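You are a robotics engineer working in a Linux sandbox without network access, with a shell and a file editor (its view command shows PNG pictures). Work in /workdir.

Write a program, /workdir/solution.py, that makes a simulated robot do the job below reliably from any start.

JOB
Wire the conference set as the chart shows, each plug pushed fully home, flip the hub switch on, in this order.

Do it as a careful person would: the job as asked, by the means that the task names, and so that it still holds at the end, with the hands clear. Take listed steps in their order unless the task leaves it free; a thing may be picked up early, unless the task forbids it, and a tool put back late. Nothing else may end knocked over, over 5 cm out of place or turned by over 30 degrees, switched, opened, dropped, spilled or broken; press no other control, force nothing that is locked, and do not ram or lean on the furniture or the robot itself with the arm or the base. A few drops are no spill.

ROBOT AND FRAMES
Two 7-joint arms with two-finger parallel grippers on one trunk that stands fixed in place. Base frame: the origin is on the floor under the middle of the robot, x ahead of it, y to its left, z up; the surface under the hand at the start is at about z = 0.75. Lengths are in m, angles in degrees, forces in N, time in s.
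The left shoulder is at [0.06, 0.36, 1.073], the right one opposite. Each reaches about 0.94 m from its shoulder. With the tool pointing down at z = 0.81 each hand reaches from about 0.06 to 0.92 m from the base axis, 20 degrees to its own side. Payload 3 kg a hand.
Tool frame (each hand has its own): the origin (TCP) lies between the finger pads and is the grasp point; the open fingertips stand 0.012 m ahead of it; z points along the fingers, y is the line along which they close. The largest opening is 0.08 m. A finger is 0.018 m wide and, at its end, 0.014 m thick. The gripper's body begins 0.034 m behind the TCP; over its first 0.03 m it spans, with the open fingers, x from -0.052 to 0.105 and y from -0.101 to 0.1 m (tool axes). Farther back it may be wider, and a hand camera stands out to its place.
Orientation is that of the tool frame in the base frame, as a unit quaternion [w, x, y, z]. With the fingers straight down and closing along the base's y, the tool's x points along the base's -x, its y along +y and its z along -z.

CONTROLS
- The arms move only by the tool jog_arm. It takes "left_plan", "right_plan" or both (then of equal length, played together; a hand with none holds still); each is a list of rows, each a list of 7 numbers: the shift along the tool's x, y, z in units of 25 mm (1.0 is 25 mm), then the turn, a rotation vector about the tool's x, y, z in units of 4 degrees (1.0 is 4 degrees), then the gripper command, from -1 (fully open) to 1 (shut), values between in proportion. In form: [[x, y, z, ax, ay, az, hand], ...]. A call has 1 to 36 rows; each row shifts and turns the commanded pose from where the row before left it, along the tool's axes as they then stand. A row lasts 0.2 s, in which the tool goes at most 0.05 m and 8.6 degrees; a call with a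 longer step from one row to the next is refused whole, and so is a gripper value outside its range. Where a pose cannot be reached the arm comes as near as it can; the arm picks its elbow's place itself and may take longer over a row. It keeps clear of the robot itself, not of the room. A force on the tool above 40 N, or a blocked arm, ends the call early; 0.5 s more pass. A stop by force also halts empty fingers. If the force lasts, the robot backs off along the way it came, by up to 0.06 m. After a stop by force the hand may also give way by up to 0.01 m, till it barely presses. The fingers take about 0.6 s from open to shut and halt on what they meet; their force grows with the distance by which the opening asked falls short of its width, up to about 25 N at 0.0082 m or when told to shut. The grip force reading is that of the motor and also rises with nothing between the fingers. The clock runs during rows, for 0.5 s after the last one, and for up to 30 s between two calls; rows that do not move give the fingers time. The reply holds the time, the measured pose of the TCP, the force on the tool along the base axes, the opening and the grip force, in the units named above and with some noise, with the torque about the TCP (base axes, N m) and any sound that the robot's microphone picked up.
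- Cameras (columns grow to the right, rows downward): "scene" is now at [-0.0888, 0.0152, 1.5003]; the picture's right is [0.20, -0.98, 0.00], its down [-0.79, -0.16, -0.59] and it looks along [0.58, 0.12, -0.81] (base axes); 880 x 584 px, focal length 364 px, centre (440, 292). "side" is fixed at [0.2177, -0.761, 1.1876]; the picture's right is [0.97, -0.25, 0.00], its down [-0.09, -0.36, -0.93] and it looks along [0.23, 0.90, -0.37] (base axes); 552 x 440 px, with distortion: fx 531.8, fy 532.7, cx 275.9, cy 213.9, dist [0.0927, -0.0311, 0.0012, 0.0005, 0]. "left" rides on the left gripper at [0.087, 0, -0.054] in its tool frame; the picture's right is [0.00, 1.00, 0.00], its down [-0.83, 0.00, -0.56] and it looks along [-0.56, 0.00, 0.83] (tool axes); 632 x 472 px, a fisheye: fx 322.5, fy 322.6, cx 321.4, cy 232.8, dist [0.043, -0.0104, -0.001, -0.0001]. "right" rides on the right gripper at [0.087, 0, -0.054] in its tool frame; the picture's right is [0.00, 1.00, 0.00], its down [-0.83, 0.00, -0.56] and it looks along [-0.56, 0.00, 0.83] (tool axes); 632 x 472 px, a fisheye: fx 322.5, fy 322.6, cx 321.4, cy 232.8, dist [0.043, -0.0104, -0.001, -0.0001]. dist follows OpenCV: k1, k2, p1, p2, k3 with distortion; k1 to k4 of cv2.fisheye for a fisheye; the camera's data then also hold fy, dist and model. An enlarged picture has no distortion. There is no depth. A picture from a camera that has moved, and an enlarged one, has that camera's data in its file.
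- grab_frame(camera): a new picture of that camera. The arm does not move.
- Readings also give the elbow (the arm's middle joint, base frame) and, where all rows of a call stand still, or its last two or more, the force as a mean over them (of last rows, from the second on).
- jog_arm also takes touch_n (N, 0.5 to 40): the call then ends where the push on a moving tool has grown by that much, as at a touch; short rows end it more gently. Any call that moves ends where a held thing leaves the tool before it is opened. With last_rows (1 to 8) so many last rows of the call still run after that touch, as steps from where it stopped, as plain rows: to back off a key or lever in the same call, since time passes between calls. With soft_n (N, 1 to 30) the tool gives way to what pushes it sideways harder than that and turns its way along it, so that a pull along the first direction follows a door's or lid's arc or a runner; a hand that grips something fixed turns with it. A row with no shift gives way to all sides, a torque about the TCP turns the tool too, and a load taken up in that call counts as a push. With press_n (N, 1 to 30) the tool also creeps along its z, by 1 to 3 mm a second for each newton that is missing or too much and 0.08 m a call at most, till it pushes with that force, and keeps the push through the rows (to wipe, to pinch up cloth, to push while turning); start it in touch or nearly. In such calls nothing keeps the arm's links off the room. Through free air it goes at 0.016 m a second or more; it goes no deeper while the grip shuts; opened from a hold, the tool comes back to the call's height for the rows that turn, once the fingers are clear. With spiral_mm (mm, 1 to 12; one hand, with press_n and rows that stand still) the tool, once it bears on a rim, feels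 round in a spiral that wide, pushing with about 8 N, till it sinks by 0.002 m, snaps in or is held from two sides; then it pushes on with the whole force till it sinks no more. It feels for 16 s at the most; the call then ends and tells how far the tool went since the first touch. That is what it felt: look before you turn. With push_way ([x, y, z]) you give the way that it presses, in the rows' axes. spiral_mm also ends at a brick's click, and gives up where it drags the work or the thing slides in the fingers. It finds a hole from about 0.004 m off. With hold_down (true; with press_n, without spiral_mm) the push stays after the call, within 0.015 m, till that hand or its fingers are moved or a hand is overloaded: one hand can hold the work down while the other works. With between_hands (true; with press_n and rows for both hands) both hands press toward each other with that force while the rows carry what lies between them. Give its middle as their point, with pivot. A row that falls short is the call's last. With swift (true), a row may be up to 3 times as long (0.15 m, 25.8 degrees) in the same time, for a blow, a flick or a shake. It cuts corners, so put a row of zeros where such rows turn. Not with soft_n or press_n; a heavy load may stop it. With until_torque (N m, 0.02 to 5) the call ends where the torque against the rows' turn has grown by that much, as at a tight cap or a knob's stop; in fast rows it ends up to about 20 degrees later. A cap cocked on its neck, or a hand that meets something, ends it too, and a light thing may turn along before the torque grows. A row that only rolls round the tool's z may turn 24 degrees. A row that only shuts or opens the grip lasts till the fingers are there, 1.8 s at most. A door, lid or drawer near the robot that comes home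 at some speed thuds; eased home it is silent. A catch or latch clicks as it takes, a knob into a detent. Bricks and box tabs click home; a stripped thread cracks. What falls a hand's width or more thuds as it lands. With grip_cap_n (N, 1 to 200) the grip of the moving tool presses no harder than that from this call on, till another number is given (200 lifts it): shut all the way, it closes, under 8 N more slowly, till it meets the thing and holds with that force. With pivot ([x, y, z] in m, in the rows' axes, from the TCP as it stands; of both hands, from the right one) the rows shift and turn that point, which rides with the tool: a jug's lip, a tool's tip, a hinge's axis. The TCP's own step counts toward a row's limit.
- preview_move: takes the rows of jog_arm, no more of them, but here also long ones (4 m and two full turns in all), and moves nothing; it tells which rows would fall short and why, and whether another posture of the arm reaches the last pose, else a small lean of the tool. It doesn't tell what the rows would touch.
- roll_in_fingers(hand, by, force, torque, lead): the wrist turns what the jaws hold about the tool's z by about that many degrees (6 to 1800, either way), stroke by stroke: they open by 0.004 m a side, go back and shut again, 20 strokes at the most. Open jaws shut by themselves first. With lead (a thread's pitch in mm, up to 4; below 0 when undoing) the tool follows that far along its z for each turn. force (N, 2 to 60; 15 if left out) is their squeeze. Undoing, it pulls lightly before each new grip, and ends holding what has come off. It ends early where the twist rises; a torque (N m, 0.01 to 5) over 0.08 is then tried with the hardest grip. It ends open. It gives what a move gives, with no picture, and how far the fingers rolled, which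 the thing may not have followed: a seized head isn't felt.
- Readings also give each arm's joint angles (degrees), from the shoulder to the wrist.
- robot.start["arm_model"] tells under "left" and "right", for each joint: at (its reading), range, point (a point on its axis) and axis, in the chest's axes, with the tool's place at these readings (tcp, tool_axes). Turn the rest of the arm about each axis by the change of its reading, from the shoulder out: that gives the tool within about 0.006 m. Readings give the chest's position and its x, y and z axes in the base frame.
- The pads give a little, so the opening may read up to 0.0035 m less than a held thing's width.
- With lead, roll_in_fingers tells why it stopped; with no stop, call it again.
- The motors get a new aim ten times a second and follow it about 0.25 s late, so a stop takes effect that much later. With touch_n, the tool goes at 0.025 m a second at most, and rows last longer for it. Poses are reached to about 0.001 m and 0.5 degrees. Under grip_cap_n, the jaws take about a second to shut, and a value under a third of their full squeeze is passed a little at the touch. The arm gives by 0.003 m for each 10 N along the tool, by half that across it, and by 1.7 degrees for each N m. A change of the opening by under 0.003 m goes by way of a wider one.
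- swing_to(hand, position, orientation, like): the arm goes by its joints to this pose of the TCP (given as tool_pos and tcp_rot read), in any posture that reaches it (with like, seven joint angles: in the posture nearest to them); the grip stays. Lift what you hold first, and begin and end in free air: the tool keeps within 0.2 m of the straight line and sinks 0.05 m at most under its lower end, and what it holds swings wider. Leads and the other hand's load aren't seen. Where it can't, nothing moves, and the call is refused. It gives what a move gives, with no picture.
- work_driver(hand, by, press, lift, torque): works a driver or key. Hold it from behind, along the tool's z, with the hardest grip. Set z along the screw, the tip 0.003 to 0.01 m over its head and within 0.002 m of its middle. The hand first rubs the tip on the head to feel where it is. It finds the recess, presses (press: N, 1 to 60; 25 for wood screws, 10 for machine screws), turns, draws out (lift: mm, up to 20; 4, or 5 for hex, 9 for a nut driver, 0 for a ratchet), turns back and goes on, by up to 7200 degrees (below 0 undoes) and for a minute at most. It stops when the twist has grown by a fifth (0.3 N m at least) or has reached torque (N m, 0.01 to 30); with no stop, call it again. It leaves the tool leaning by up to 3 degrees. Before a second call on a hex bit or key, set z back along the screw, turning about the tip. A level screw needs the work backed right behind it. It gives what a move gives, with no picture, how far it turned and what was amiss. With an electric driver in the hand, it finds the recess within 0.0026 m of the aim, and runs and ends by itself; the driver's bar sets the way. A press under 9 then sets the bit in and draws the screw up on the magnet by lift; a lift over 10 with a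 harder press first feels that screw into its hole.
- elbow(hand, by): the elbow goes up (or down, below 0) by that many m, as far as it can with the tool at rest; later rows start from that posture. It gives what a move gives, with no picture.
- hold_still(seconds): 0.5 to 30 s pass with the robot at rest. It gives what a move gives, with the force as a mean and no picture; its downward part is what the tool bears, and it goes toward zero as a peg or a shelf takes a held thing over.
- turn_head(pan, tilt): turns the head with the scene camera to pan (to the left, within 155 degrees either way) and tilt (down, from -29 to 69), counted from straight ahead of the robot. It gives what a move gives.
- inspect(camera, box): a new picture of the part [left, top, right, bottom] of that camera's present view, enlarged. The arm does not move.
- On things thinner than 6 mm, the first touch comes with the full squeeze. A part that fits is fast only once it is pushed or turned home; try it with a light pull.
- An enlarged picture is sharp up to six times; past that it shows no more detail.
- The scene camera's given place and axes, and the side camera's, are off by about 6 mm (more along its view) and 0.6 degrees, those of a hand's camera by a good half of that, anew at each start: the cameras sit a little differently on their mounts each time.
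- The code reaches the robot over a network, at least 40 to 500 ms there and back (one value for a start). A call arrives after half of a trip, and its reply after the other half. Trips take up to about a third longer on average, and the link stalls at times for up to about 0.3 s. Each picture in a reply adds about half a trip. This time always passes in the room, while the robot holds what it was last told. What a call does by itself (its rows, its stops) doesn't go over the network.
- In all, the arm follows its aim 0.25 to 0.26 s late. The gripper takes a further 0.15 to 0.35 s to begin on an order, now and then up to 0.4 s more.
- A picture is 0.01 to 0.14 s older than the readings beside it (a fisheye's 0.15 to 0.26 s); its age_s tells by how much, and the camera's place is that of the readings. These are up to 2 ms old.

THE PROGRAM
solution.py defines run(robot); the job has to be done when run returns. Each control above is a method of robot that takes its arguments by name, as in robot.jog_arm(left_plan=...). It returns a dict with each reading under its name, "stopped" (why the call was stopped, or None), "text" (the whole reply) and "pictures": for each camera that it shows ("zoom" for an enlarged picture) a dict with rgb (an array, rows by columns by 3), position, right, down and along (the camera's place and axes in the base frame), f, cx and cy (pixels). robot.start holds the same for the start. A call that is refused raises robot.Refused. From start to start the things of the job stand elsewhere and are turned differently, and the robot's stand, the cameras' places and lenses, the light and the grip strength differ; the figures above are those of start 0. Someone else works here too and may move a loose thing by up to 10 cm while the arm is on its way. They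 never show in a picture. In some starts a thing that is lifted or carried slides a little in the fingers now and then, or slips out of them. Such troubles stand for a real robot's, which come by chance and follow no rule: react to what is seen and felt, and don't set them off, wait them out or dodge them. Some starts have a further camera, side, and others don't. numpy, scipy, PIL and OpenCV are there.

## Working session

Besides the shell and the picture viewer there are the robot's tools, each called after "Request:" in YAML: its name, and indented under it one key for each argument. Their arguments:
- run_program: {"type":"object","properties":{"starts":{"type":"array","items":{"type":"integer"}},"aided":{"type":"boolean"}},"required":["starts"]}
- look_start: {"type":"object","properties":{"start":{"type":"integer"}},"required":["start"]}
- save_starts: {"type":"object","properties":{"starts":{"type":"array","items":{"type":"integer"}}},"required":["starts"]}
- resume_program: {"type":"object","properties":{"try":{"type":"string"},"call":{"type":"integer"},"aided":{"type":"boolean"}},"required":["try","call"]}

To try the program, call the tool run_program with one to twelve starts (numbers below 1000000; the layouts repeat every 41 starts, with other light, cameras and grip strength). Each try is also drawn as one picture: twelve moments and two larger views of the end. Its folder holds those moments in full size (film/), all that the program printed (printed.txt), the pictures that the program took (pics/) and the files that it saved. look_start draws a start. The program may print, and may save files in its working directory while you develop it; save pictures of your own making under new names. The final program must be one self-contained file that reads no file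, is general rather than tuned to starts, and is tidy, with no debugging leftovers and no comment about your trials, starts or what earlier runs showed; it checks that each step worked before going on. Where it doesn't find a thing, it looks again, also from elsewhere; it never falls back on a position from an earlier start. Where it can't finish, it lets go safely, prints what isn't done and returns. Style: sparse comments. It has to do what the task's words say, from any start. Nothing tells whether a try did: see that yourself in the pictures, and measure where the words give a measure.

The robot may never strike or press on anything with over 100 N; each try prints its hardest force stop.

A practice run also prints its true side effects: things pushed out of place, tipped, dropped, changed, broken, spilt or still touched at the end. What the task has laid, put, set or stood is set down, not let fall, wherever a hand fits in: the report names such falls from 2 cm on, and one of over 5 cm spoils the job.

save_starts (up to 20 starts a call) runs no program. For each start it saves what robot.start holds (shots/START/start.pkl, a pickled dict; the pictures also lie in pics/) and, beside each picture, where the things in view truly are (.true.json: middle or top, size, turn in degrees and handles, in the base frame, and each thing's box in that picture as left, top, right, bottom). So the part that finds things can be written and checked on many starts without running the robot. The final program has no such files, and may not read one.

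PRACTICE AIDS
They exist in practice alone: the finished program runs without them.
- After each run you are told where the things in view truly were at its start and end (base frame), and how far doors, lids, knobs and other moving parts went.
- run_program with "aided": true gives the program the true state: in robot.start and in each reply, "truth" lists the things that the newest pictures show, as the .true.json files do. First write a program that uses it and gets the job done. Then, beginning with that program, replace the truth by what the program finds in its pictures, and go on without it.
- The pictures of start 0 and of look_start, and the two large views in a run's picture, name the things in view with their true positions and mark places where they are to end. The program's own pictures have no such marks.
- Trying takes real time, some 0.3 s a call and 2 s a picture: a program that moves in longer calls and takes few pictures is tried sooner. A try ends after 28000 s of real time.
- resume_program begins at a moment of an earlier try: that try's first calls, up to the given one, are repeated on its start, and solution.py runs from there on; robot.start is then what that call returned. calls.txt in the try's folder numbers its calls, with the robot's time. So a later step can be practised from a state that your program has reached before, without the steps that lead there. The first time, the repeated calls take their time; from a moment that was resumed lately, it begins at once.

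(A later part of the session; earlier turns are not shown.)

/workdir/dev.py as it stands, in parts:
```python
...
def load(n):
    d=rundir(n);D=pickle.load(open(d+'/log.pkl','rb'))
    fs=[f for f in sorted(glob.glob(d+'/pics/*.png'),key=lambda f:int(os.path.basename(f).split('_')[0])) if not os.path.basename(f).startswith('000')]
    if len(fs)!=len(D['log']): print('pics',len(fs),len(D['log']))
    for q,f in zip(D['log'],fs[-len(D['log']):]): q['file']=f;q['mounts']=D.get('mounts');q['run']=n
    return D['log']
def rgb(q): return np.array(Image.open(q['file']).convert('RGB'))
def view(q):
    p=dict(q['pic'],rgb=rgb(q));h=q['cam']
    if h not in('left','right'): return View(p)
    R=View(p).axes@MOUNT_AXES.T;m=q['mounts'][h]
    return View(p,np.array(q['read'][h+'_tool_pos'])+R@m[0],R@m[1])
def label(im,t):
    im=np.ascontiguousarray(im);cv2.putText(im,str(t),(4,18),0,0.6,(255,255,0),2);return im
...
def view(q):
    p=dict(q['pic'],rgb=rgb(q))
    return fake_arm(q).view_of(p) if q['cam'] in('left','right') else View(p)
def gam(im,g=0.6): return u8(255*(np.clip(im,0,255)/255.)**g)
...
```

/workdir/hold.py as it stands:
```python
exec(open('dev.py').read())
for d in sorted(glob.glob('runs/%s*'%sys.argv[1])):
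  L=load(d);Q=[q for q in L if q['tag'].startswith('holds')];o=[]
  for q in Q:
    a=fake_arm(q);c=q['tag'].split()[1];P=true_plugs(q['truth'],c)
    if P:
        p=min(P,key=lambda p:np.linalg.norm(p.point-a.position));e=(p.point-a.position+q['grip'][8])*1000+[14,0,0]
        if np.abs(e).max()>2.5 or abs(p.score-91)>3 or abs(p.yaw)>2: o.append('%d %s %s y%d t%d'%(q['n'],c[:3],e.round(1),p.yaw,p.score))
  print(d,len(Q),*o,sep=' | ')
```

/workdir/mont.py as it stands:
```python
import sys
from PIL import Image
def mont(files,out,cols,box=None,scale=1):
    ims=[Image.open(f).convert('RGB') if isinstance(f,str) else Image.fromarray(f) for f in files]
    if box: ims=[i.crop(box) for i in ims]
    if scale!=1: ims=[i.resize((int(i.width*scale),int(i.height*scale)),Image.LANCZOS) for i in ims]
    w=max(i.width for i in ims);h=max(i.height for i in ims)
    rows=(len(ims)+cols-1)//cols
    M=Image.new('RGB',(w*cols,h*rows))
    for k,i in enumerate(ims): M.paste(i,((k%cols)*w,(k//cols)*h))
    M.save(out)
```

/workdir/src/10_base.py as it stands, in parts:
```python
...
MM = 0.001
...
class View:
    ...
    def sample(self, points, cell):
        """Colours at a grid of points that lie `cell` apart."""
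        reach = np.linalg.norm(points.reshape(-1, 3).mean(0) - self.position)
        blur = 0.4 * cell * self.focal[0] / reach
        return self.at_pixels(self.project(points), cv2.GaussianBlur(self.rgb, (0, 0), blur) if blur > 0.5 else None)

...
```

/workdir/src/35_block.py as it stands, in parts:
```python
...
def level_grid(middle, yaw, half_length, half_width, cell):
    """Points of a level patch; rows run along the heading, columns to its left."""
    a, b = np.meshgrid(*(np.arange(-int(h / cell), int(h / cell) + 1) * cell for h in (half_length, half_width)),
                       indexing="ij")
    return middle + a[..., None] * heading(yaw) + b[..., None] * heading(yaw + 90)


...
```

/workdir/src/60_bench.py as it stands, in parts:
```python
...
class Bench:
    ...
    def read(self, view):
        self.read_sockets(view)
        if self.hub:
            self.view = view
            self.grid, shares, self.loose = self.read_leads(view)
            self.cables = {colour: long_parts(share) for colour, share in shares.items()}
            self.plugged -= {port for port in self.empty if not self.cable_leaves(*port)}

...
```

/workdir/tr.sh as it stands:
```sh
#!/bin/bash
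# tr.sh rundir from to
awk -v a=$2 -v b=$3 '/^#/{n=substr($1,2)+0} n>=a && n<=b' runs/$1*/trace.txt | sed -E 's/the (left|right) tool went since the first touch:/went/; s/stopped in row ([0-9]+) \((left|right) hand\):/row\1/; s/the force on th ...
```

Request:
run_program:
  starts: [0,11,44]
  aided: true

```text
start 0: the program ran to its end; ended at 383 s after 234 calls; force stops 1, the hardest at 40 N; side effects: none; picture: runs/015_start0/film.png
truly, at the start (base frame, m): black lead middle [0.341, 0.447, 0.752]; black plug middle [0.475, 0.407, 0.756], turned -121.0 degrees; black plug middle [0.438, 0.345, 0.756], turned -121.0 degrees; white lead middle [0.318, 0.041, 0.752]; white plug middle [0.44, 0.12, 0.755], turned -71.0 degrees; white plug middle [0.458, 0.026, 0.755], turned -82.0 degrees; red lead middle [0.39, 0.137, 0.753]; red plug middle [0.529, 0.139, 0.756], turned -99.0 degrees; red plug middle [0.517, 0.068, 0.756], turned -103.0 degrees; blue lead middle [0.372, 0.284, 0.752]; blue plug middle [0.509, 0.321, 0.756], turned -90.0 degrees; blue plug middle [0.509, 0.248, 0.756], turned -90.0 degrees; green lead middle [0.328, -0.248, 0.752]; green plug middle [0.436, -0.156, 0.756], turned -64.0 degrees; green plug middle [0.467, -0.221, 0.756], turned -64.0 degrees; hub switch middle [0.614, 0.053, 0.814], slid to 0.0 (shut 0.0, open 0.012)
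truly, at the end (base frame, m): black lead middle [0.466, 0.35, 0.763]; black plug middle [0.579, 0.5, 0.782], turned -90.0 degrees; black plug middle [0.575, 0.187, 0.782], turned -94.0 degrees; white lead middle [0.471, 0.276, 0.78]; white plug middle [0.576, 0.406, 0.782], turned -84.0 degrees; white plug middle [0.569, 0.152, 0.781], turned -101.0 degrees; red lead middle [0.46, 0.226, 0.776]; red plug middle [0.581, 0.289, 0.782], turned -88.0 degrees; red plug middle [0.572, 0.111, 0.782], turned 122.0 degrees; blue lead middle [0.372, 0.284, 0.752]; blue plug middle [0.509, 0.321, 0.756], turned -90.0 degrees; blue plug middle [0.509, 0.249, 0.756], turned -90.0 degrees; green lead middle [0.447, -0.084, 0.763]; green plug middle [0.566, 0.036, 0.782], turned -94.0 degrees; green plug middle [0.579, -0.203, 0.782], turned -88.0 degrees; hub switch middle [0.616, 0.054, 0.814], slid to 0.0 (shut 0.0, open 0.012)
truly, parts that move: hub switch slides from 0 (shut) to 12 (open) mm: 0 at the start, 0 to 0 on the way, 0 at the end
[STOP 32 carry_block  limit at 40 ] fetch_block 47:bla .push_by_boot in | 74:bla in | 91:whi in | 110:whi in | 127:red- 138:red- 149:red~slide in | 168:red in | 187:gre in | 205:gre in | 222:blu- 228:blu- 234:blu- ABORT
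clock 382.5 calls 234

start 11: the program ran to its end; ended at 637 s after 314 calls; force stops 0; side effects: conf red lead b is still touched; picture: runs/015_start11/film.png
truly, at the start (base frame, m): black lead middle [0.353, 0.311, 0.753]; black plug middle [0.476, 0.373, 0.756], turned -78.0 degrees; black plug middle [0.494, 0.305, 0.757], turned -84.0 degrees; white lead middle [0.402, -0.129, 0.752]; white plug middle [0.537, -0.091, 0.755], turned -89.0 degrees; white plug middle [0.538, -0.164, 0.755], turned -89.0 degrees; red lead middle [0.374, 0.003, 0.752]; red plug middle [0.492, 0.082, 0.756], turned -71.0 degrees; red plug middle [0.516, 0.014, 0.756], turned -71.0 degrees; blue lead middle [0.39, 0.271, 0.753]; blue plug middle [0.531, 0.238, 0.756], turned -119.0 degrees; blue plug middle [0.491, 0.177, 0.756], turned -112.0 degrees; green lead middle [0.292, -0.298, 0.752]; green plug middle [0.43, -0.269, 0.756], turned -93.0 degrees; green plug middle [0.427, -0.341, 0.756], turned -93.0 degrees; hub switch middle [0.629, -0.041, 0.814], slid to 0.0 (shut 0.0, open 0.012)
truly, at the end (base frame, m): black lead middle [0.446, 0.007, 0.765]; black plug middle [0.471, 0.188, 0.756], turned -11.0 degrees; black plug middle [0.578, 0.016, 0.764], turned -34.0 degrees; white lead middle [0.454, 0.17, 0.762]; white plug middle [0.577, 0.289, 0.782], turned -91.0 degrees; white plug middle [0.579, 0.051, 0.781], turned -92.0 degrees; red lead middle [0.484, -0.035, 0.776]; red plug middle [0.492, 0.084, 0.756], turned -32.0 degrees; red plug middle [0.537, 0.013, 0.833], turned -91.0 degrees; blue lead middle [0.486, -0.036, 0.773]; blue plug middle [0.581, -0.026, 0.782], turned -90.0 degrees; blue plug middle [0.581, -0.149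, 0.782], turned -90.0 degrees; green lead middle [0.454, -0.182, 0.762]; green plug middle [0.581, -0.064, 0.782], turned -89.0 degrees; green plug middle [0.579, -0.301, 0.782], turned -89.0 degrees; hub switch middle [0.63, -0.042, 0.814], slid to 0.0 (shut 0.0, open 0.012)
truly, parts that move: hub switch slides from 0 (shut) to 12 (open) mm: 0 at the start, 0 to 0 on the way, 0 at the end
17:whi in | 35:whi .push_by_boot in | 60:gre in | 79:gre in | 99:blu in | 116:blu in | 134:red ..push_by_boot FAIL | ..push_by_boot in | 179:red- 190:red- 200:red .FAIL | ......FAIL | lay_down 264:red .FAIL | ......FAIL | ABORT
clock 637.1 calls 314

start 44: the program ran to its end; ended at 328 s after 203 calls; force stops 0; side effects: none; picture: runs/015_start44/film.png
truly, at the start (base frame, m): black lead middle [0.351, 0.347, 0.752]; black plug middle [0.486, 0.31, 0.756], turned -120.0 degrees; black plug middle [0.45, 0.248, 0.756], turned -120.0 degrees; white lead middle [0.369, -0.249, 0.752]; white plug middle [0.473, -0.156, 0.755], turned -63.0 degrees; white plug middle [0.505, -0.221, 0.755], turned -63.0 degrees; red lead middle [0.4, 0.003, 0.752]; red plug middle [0.541, 0.024, 0.756], turned -96.0 degrees; red plug middle [0.533, -0.048, 0.756], turned -96.0 degrees; blue lead middle [0.363, 0.157, 0.752]; blue plug middle [0.503, 0.176, 0.756], turned -97.0 degrees; blue plug middle [0.494, 0.105, 0.756], turned -97.0 degrees; green lead middle [0.381, -0.384, 0.752]; green plug middle [0.482, -0.284, 0.756], turned -60.0 degrees; green plug middle [0.518, -0.347, 0.756], turned -60.0 degrees; hub switch middle [0.629, -0.041, 0.814], slid to 0.0 (shut 0.0, open 0.012)
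truly, at the end (base frame, m): black lead middle [0.461, 0.231, 0.764]; black plug middle [0.575, 0.389, 0.782], turned -79.0 degrees; black plug middle [0.579, 0.089, 0.782], turned -90.0 degrees; white lead middle [0.455, 0.177, 0.765]; white plug middle [0.579, 0.298, 0.782], turned -90.0 degrees; white plug middle [0.579, 0.051, 0.782], turned -90.0 degrees; red lead middle [0.449, 0.11, 0.764]; red plug middle [0.58, 0.198, 0.782], turned -91.0 degrees; red plug middle [0.581, 0.013, 0.782], turned -90.0 degrees; blue lead middle [0.363, 0.157, 0.752]; blue plug middle [0.503, 0.176, 0.756], turned -97.0 degrees; blue plug middle [0.494, 0.105, 0.756], turned -97.0 degrees; green lead middle [0.453, -0.179, 0.764]; green plug middle [0.581, -0.063, 0.782], turned -90.0 degrees; green plug middle [0.58, -0.295, 0.782], turned -87.0 degrees; hub switch middle [0.63, -0.041, 0.814], slid to 0.0 (shut 0.0, open 0.012)
truly, parts that move: hub switch slides from 0 (shut) to 12 (open) mm: 0 at the start, 0 to 0 on the way, 0 at the end
18:red in | 36:red in | 56:bla in | 74:bla in | 92:whi in | 111:whi in | 133:gre~slide in | 151:gre in | 173:blu- 179:blu- 185:blu- 191:blu- 197:blu- 203:blu- ABORT
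clock 328.2 calls 203
```

```bash
cd /workdir && python hold.py 015; ./tr.sh 015_start44 168 180 | grep -v -E "rise|rest"| cut -c1-170; cat > t3.py <<'E'
exec(open('dev.py').read())
Q=[]
for r,ns in (('44',(170,173)),('0',(116,119,219,222))):
    L=load('runs/015_start'+r)
    for n in ns: Q.append(min(L,key=lambda q:abs(q['n']-n)))
mont([label(cv2.resize(gam(rgb(q)),None,fx=500/rgb(q).shape[1],fy=500/rgb(q).shape[1],interpolation=cv2.INTER_AREA),'%s %s'%(q['n'],q['tag'])) for q in Q],'v/a.png',3)
E
python t3.py
```

```text
runs/015_start0 | 16 | 79 bla [2.6 0.3 0.4] y0 t91 | 170 red [ 4.9  0.7 -0.3] y-168 t90 | 173 red [ 5.5  0.7 -0.5] y-167 t90
runs/015_start11 | 21 | 136 red [-12.6  -0.3  -0.8] y179 t89 | 139 red [-13.1   0.1  -0.2] y179 t89 | 154 red [-18.    0.5  12.2] y179 t117 | 202 red [ 1.8 -0.2  4.1] y0 t104 | 205 red [ 2.1 -0.7  4. ] y0 t104 | 216 red [2.3 0.2 3.7] y0 t106 | 266 red [-1.5  0.   5. ] y0 t103 | 269 red [-1.8 -0.1  4. ] y0 t101 | 280 red [-2.   0.4  4.2] y0 t101
runs/015_start44 | 16
#168 276.5 r set_fingers [485. 138. 807.5] F [-0.7, 0.2, 0.9] w 0.019 
#169 277.3 r set_fingers [487.2 138.7 807.1] F [0.0, 0.2, -1.2] w 0.019 
#170 280.3 r set_fingers [483.1 107.1 780.5] F [-0.1, -0.4, 0.2] w 0.019 
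#171 281.1 r set_fingers [483. 107.4 780.5] F [-1.0, 0.1, 0.5] w 0.019 
#172 282.8 r set_fingers [482.2 108.8 772.4] F [0.6, -0.6, 0.8] w 0.019 
#173 284.0 r pick_up [482. 108.9 812.3] F [0.3, 0.3, 0.1] w 0.019 
 > pick_up blue device None
 > bench 176 plugged 8 empty 4 [0, 0, 0, 2, 0]
 > best_grip blue device Grip(l [526. 105.] yaw -2 p0 roll 0 style [1.0, 0.05, 0.0, 180.0] entry [0. 0. 0.] hold None)
#177 291.4 l hover [525.2 104.8 979.9] F [-0.3, 0.3, 0.5] w 0.0244 [ 23 4 5 128 -1 48 27] e311 [ 29 4 0 128 0 48 27]
#178 292.8 l hover [525.7 103.3 842.8] F [-0.2, -0.1, -0.3] w 0.0117 [ 28 20 0 131 0 30 27] e271 
 > fit_plug blue S([484.1 106.9] 164.0 0.69)
 > best_grip blue device None
 > pick_up blue device None
```

View /workdir/v/a.png

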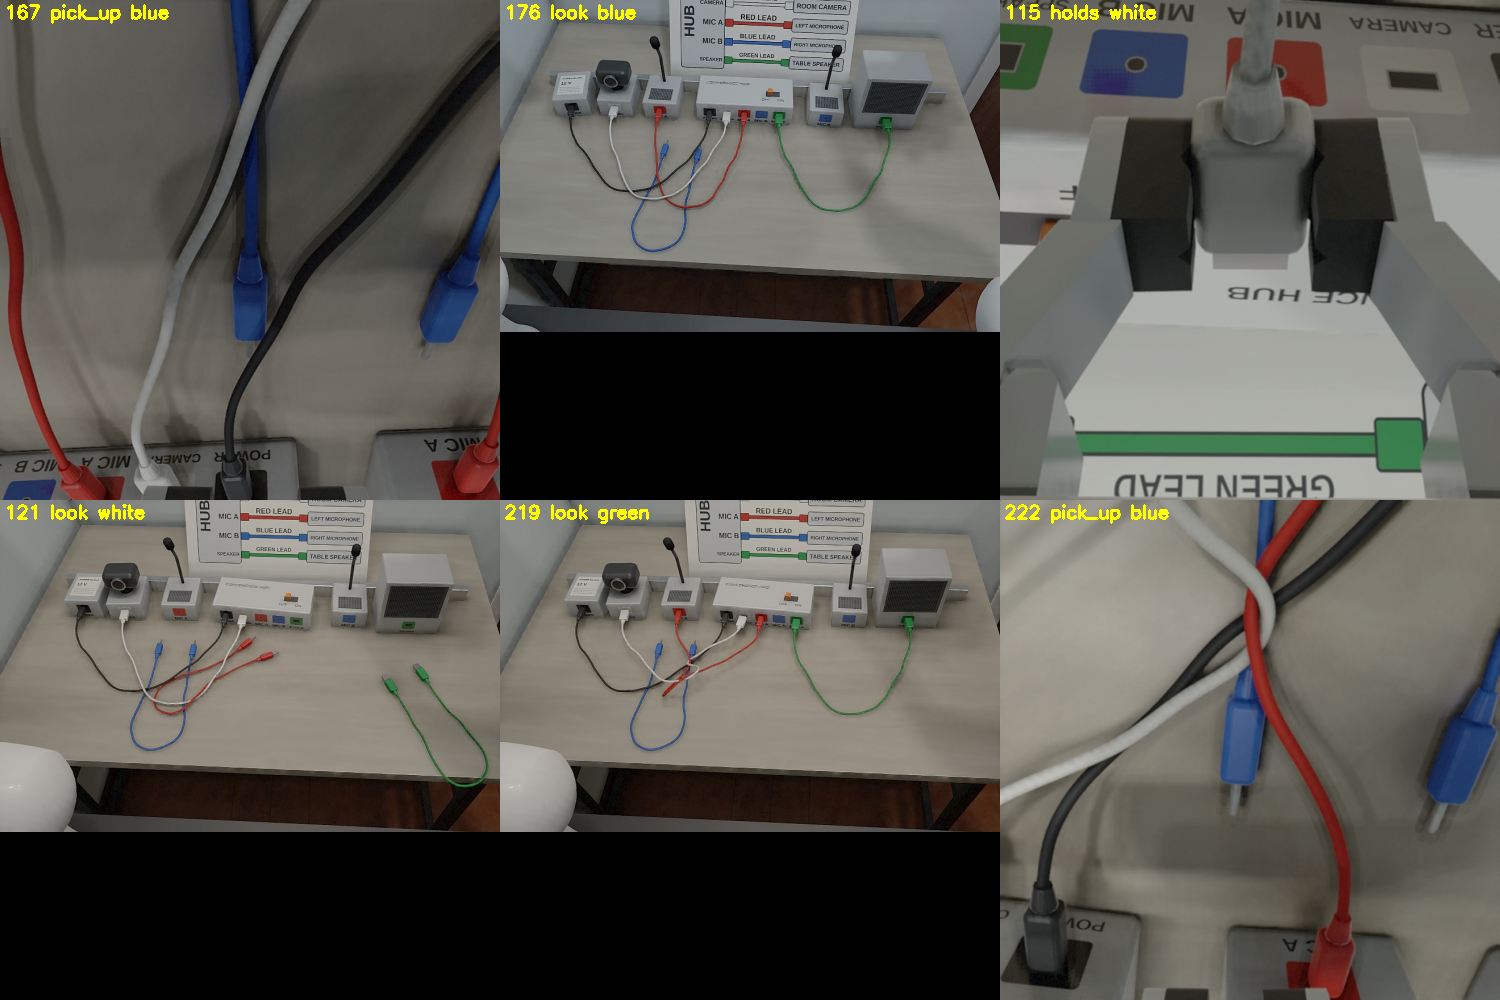

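```bash
cd /workdir && cat > t3.py <<'E'
exec(open('dev.py').read())
L=load('runs/015_start0');last=None
for q in L:
    if q['n']>115 and q['truth']:
        P=[(t['name'][:3],np.round(np.array(t['centre'])*1000).astype(int).tolist(),t['yaw']) for t in q['truth'] if t['name'] in('white plug','black plug') and t['centre'][1]<0.25]
        if P!=last and len(P)==2: print(q['n'],q['tag'],P);last=P
Q=[q for q in L if q['n'] in(141,151,160,162,170,179)]
L=load('runs/015_start11');Q+=[q for q in L if q['n'] in(126,129,136,192,195,202)]
mont([label(cv2.resize(gam(rgb(q)),None,fx=500/rgb(q).shape[1],fy=500/rgb(q).shape[1],interpolation=cv2.INTER_AREA)[:400],'%s %s'%(q['n'],q['tag'])) for q in Q],'v/a.png',3)
E
python t3.py; ./tr.sh 015_start0 116 180 | grep -E "push_home \[|wire_end|sight_s|Grip.*entry \[.*[1-9]" | sed -E 's/w 0.0[0-9]* \[[^]]*\] e-?[0-9]*//' | cut -c1-150
```

```text
121 look white [('bla', [575, 187, 782], -93.0), ('whi', [572, 150, 782], -95.0)]
130 look red [('bla', [575, 187, 782], -93.0), ('whi', [570, 151, 783], -97.0)]
141 look red [('bla', [575, 187, 782], -93.0), ('whi', [569, 151, 780], -97.0)]
151 holds red [('bla', [575, 187, 782], -94.0), ('whi', [569, 152, 780], -102.0)]
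161 look red [('bla', [575, 187, 782], -94.0), ('whi', [569, 153, 781], -102.0)]
172 sight_socket red [('bla', [575, 188, 782], -94.0), ('whi', [569, 153, 781], -102.0)]
199 look green [('bla', [575, 187, 782], -94.0), ('whi', [569, 152, 781], -101.0)]
#116 198.8 l push_home [553.5 150.2 790.3] F [-0.7, 0.4, 0.1] w 0.0164 
#117 201.6 l push_home [569.6 150.4 789.6] F [2.5, -0.7, -1.9] w 0.0164 heard: snap touch
 > best_grip red device Grip(l [523. 147.] yaw -31 p8 roll 0 style [0.0, 0.022, 0.0, 10.0] entry [0. 0. 0.] hold [-22. 0. 7.3])
 > best_grip red device Grip(l [524. 145.] yaw -32 p8 roll 0 style [0.0, 0.022, 0.0, 10.0] entry [-15. -17. 14.] hold [-22. 0. 7.3])
 > best_grip red device Grip(l [524. 147.] yaw -31 p8 roll 0 style [0.0, 0.022, 0.0, 10.0] entry [0. 0. 0.] hold [-22. 0. 7.3])
 > best_grip red device Grip(l [523. 146.] yaw -33 p14 roll 0 style [0.0, 0.024, 0.0, 10.0] entry [0. 0. 0.] hold [-24. 0. 7.9])
 > best_grip red device Grip(l [524. 146.] yaw -30 p8 roll 0 style [0.0, 0.022, 0.0, 10.0] entry [0. 0. 0.] hold [-22. 0. 7.3])
 > best_grip red device Grip(l [521. 146.] yaw -43 p14 roll 8 style [0.0, 0.024, 0.0, 0.0] entry [-7. -7. 14.] hold [-24. 0. 9.7])
 > pick_up red device Grip(l [521. 147.] yaw -43 p14 roll 8 style [0.0, 0.024, 0.0, 0.0] entry [-7. -7. 14.] hold [-24. 0. 11.7])
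#150 257.0 l wire_end [490.4 140.6 824.8] F [0.6, 0.3, -0.4]  
#152 259.2 l sight_socket [529.3 246. 874.2] F [0.1, -0.2, -0.4]  
#155 261.4 l push_home [549. 288.6 792.3] F [0.2, -0.4, 0.3] w 0.0114 
#156 262.1 l push_home [550. 288.5 793.3] F [-0.2, -0.6, -0.7] w 0.0114 
#157 265.2 l push_home [566.6 290.1 793.5] F [-0.6, 1.9, -1.2] w 0.0114 heard: snap touch
 > best_grip red hub Grip(l [493. 129.] yaw -66 p8 roll 8 style [0.0, 0.022, 0.0, 0.0] entry [0. 0. 0.] hold [-22. 0. 9.2])
 > best_grip red hub Grip(l [493. 128.] yaw -69 p8 roll 8 style [0.0, 0.022, 0.0, 0.0] entry [0. 0. 0.] hold [-22. 0. 9.2])
 > pick_up red hub Grip(l [492. 127.] yaw -69 p8 roll 8 style [0.0, 0.022, 0.0, 0.0] entry [0. 0. 0.] hold [-22. 0. 11.])
#169 286.1 l wire_end [490.5 126.8 824.3] F [-0.3, -0.4, -0.2]  
#171 287.7 l sight_socket [519.9 157.9 867.5] F [0.3, 0.0, 0.7]  
#174 289.9 l push_home [543. 115.6 792.1] F [-0.7, 0.9, 0.3] w 0.0111 
#175 290.6 l push_home [542.9 114.6 792. ] F [-0.1, 0.7, -0.7] w 0.0111 
#176 293.7 l push_home [560.6 112.6 792.8] F [-0.9, 0.6, -0.5] w 0.0111 heard: snap touch
 > best_grip green hub Grip(r [ 431. -157.] yaw 26 p0 roll 0 style [0.0, 0.018, 0.0, 0.0] entry [0. 0. 0.] hold [-18. 0. 5.8])
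```

View /workdir/v/a.png

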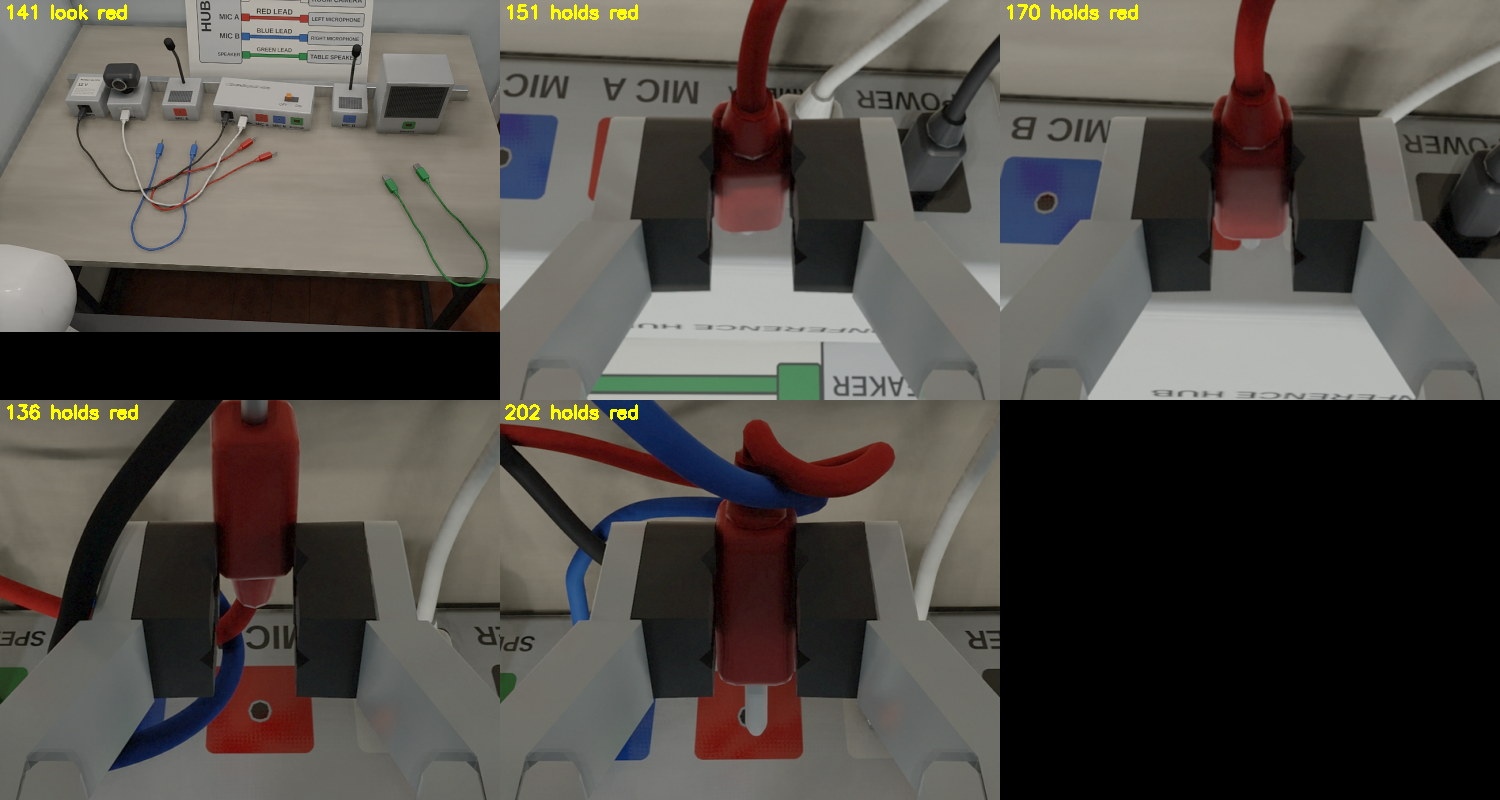

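```bash
cd /workdir && cat >> dev.py <<'E'
def scenes(r,lo=0,hi=9999,cols=3,w=500,out='v/a.png',tags=('look','prepare')):
    Q=[q for q in load(r) if q['cam']=='scene' and q['pic']['f']>500 and lo<=q['n']<=hi]
    mont([label(cv2.resize(gam(rgb(q)),None,fx=w/rgb(q).shape[1],fy=w/rgb(q).shape[1],interpolation=cv2.INTER_AREA)[int(w*0.1):],'%s %s'%(q['n'],q['tag'])) for q in Q],out,cols)
E
python -c "
exec(open('dev.py').read())
scenes('runs/015_start11',0,135,3)"
```

```text
(no output)
```

View /workdir/v/a.png

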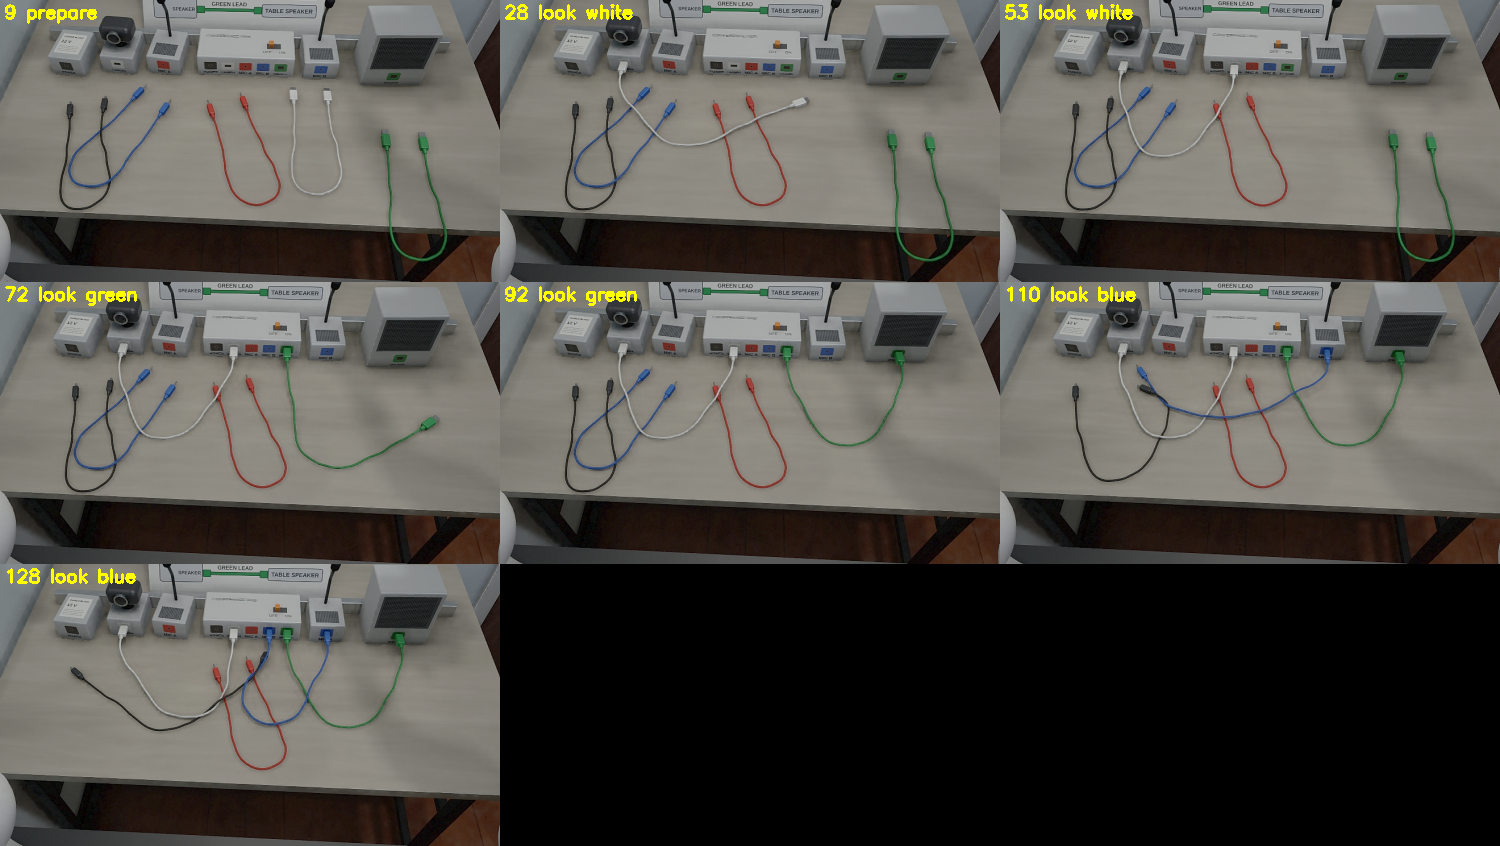

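```bash
cd /workdir
cat > t3.py <<'E'
exec(open('dev.py').read())
ims=[]
for s in (41,43,52,54,56,58):
    L=load('runs/009_start%d'%s);q=[q for q in L if q['cam']=='scene' and q['pic']['f']>500][0]
    g=level_grid(np.array([0.41,0.03+0.1*(s==41),0.753]),0,0.17,0.45,1.2*MM)
    ims.append(label(gam(view(q).sample(g,1.2*MM))[::-1,::-1],s))
print(rgb(q).shape,q['pic']['f'])
mont(ims,'v/a.png',2)
E
python t3.py
```

```text
(584, 880, 3) 787.4
```

View /workdir/v/a.png

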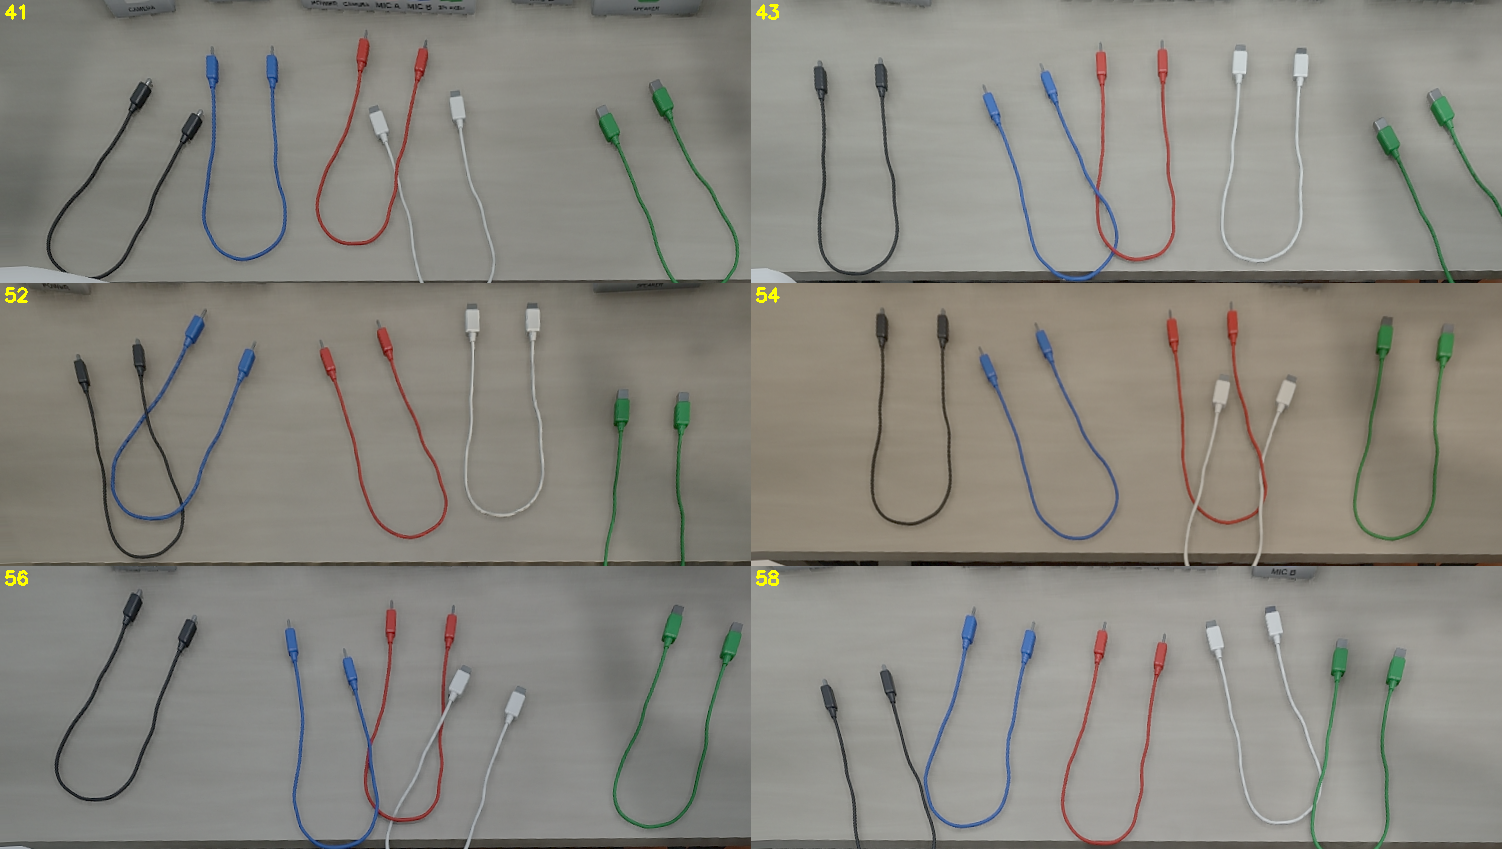

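```bash
cd /workdir && ./tr.sh 015_start0 123 150 | grep -E "set_fingers|pick_up \[|fit_plug" | cut -c1-120; grep -h -o "heard: [a-z ,]*" runs/01[2-5]*/trace.txt | sed 's/ touch//;s/ stopped.*//' | sort | uniq -c;  ./tr.sh 015_start0 27 66 | grep -E "carry_block|push_|pin_is|find_socket" | cut -c1-120
```

```text
 > fit_plug red S([529.7 139.9] -42.0 0.83)
#125 216.1 l set_fingers [508.1 127.9 797.4] F [1.0, -0.3, -0.3] w 0.022 
#126 219.0 l set_fingers [520.2 143. 776.4] F [-4.6, 0.2, -0.3] w 0.0217 touch
#127 220.1 l pick_up [519.6 141.9 815.9] F [-0.1, 0.2, -0.1] w 0.0225 
 > fit_plug red S([530.2 139.5] -43.0 0.84)
#134 231.6 l set_fingers [524.1 146.1 781.3] F [0.2, -0.4, 2.2] w 0.0225 
#135 232.4 l set_fingers [523.8 146.1 780.8] F [2.7, -0.7, 2.6] w 0.0226 
#136 233.8 l set_fingers [524.3 145. 777.3] F [1.4, 0.0, 4.0] w 0.0226 touch
#137 234.6 l set_fingers [523.5 145.5 778.7] F [1.7, 0.5, 3.8] w 0.0226 
#138 235.9 l pick_up [522. 146.5 817.7] F [-0.2, 0.4, -0.2] w 0.0225 
 > fit_plug red S([529.4 140.3] -43.0 0.83)
#145 248.4 l set_fingers [514. 137.1 801.8] F [0.1, 0.4, -0.1] w 0.0193 
#146 249.2 l set_fingers [514.4 139. 801.9] F [0.0, 0.2, -0.6] w 0.0193 
#147 251.1 l set_fingers [520.2 145.8 779.2] F [-4.0, -0.3, -0.3] w 0.0188 
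#148 253.1 l set_fingers [520.9 147.1 767.9] F [-0.1, -0.4, 0.7] w 0.0189 
#149 254.2 l pick_up [520.9 147.2 768.4] F [0.2, 0.6, 1.4] w 0.0114 
      1 heard: click
     34 heard: snap
#27 48.6 l carry_block [549.9 499.3 815.2] F [0.5, -0.4, -7.5] w 0.0748 
#28 51.4 l carry_block [550.7 498.2 800. ] F [-0.3, -1.0, -6.7] w 0.0748 touch
#29 52.3 l carry_block [550.5 498.1 800.9] F [0.0, 0.7, -0.1] w 0.0801 
#30 54.3 l carry_block [476.6 500.2 842.4] F [0.0, 0.8, -0.3] w 0.0801 
#31 55.8 l carry_block [474.5 499.4 781.3] F [-1.0, 0.2, -0.4] w 0.03 
#32 58.2 l carry_block [511.7 500.2 781.9] F [0.2, 0.5, 0.4] w 0.03 row10 LIMIT 40 N 
#33 59.0 l carry_block [491.7 501.1 801.4] F [-0.1, 1.0, -0.1] w 0.03 
 > find_socket black S([522.8 498.3] 0.7 0.99)
#53 87.4 l push_home [484. 495.9 791.6] F [-0.7, 0.2, 0.0] w 0.0113 
#54 88.2 l push_home [484.1 497.3 791.9] F [0.1, 1.0, -0.5] w 0.0113 
#55 92.3 l push_home [517.1 499.1 791.6] F [-3.4, 0.5, -3.3] w 0.0113 
#56 96.5 l push_home [551. 500.2 792. ] F [-2.0, -0.1, -2.0] w 0.0113 
#57 98.7 l pin_is_in [550.4 500.2 798.1] F [0.6, 0.4, -5.4] w 0.0113 
#58 99.8 l pin_is_in [549.9 501.3 791.8] F [-3.1, -0.4, -2.4] w 0.0113 
 > pin_is_in True
#59 101.0 l push_by_boot [551. 501.1 793. ] F [0.2, -0.5, 0.2] w 0.0182 
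#60 101.9 l push_by_boot [534.3 498.9 785.5] F [0.0, -0.1, -0.9] w 0.0182 
#61 103.1 l push_by_boot [533.9 499.3 785.3] F [0.0, 0.7, -0.2] w 0.0064 
#62 107.0 l push_by_boot [550.4 500.2 786.6] F [-0.8, 0.5, -2.2] w 0.0064 heard: snap touch
 > push_by_boot True
 > push_home True
```

```bash
cd /workdir && cat > t3.py <<'E'
exec(open('dev.py').read())
ims=[]
for s,x,y in (('009_start41',0.36,0.10),('009_start43',0.31,0.05),('015_start11',0.36,0.29),('009_start54',0.33,-0.1),('009_start56',0.33,0.01),('009_start58',0.32,-0.2)):
    L=load('runs/'+s);q=[q for q in L if q['cam']=='scene' and q['pic']['f']>500][0]
    g=level_grid(np.array([x,y,0.753]),0,0.09,0.06,0.5*MM)
    ims.append(label(gam(view(q).sample(g,0.5*MM))[::-1,::-1],s[-2:]))
mont(ims,'v/a.png',6)
E
python t3.py
```

```text
(no output)
```

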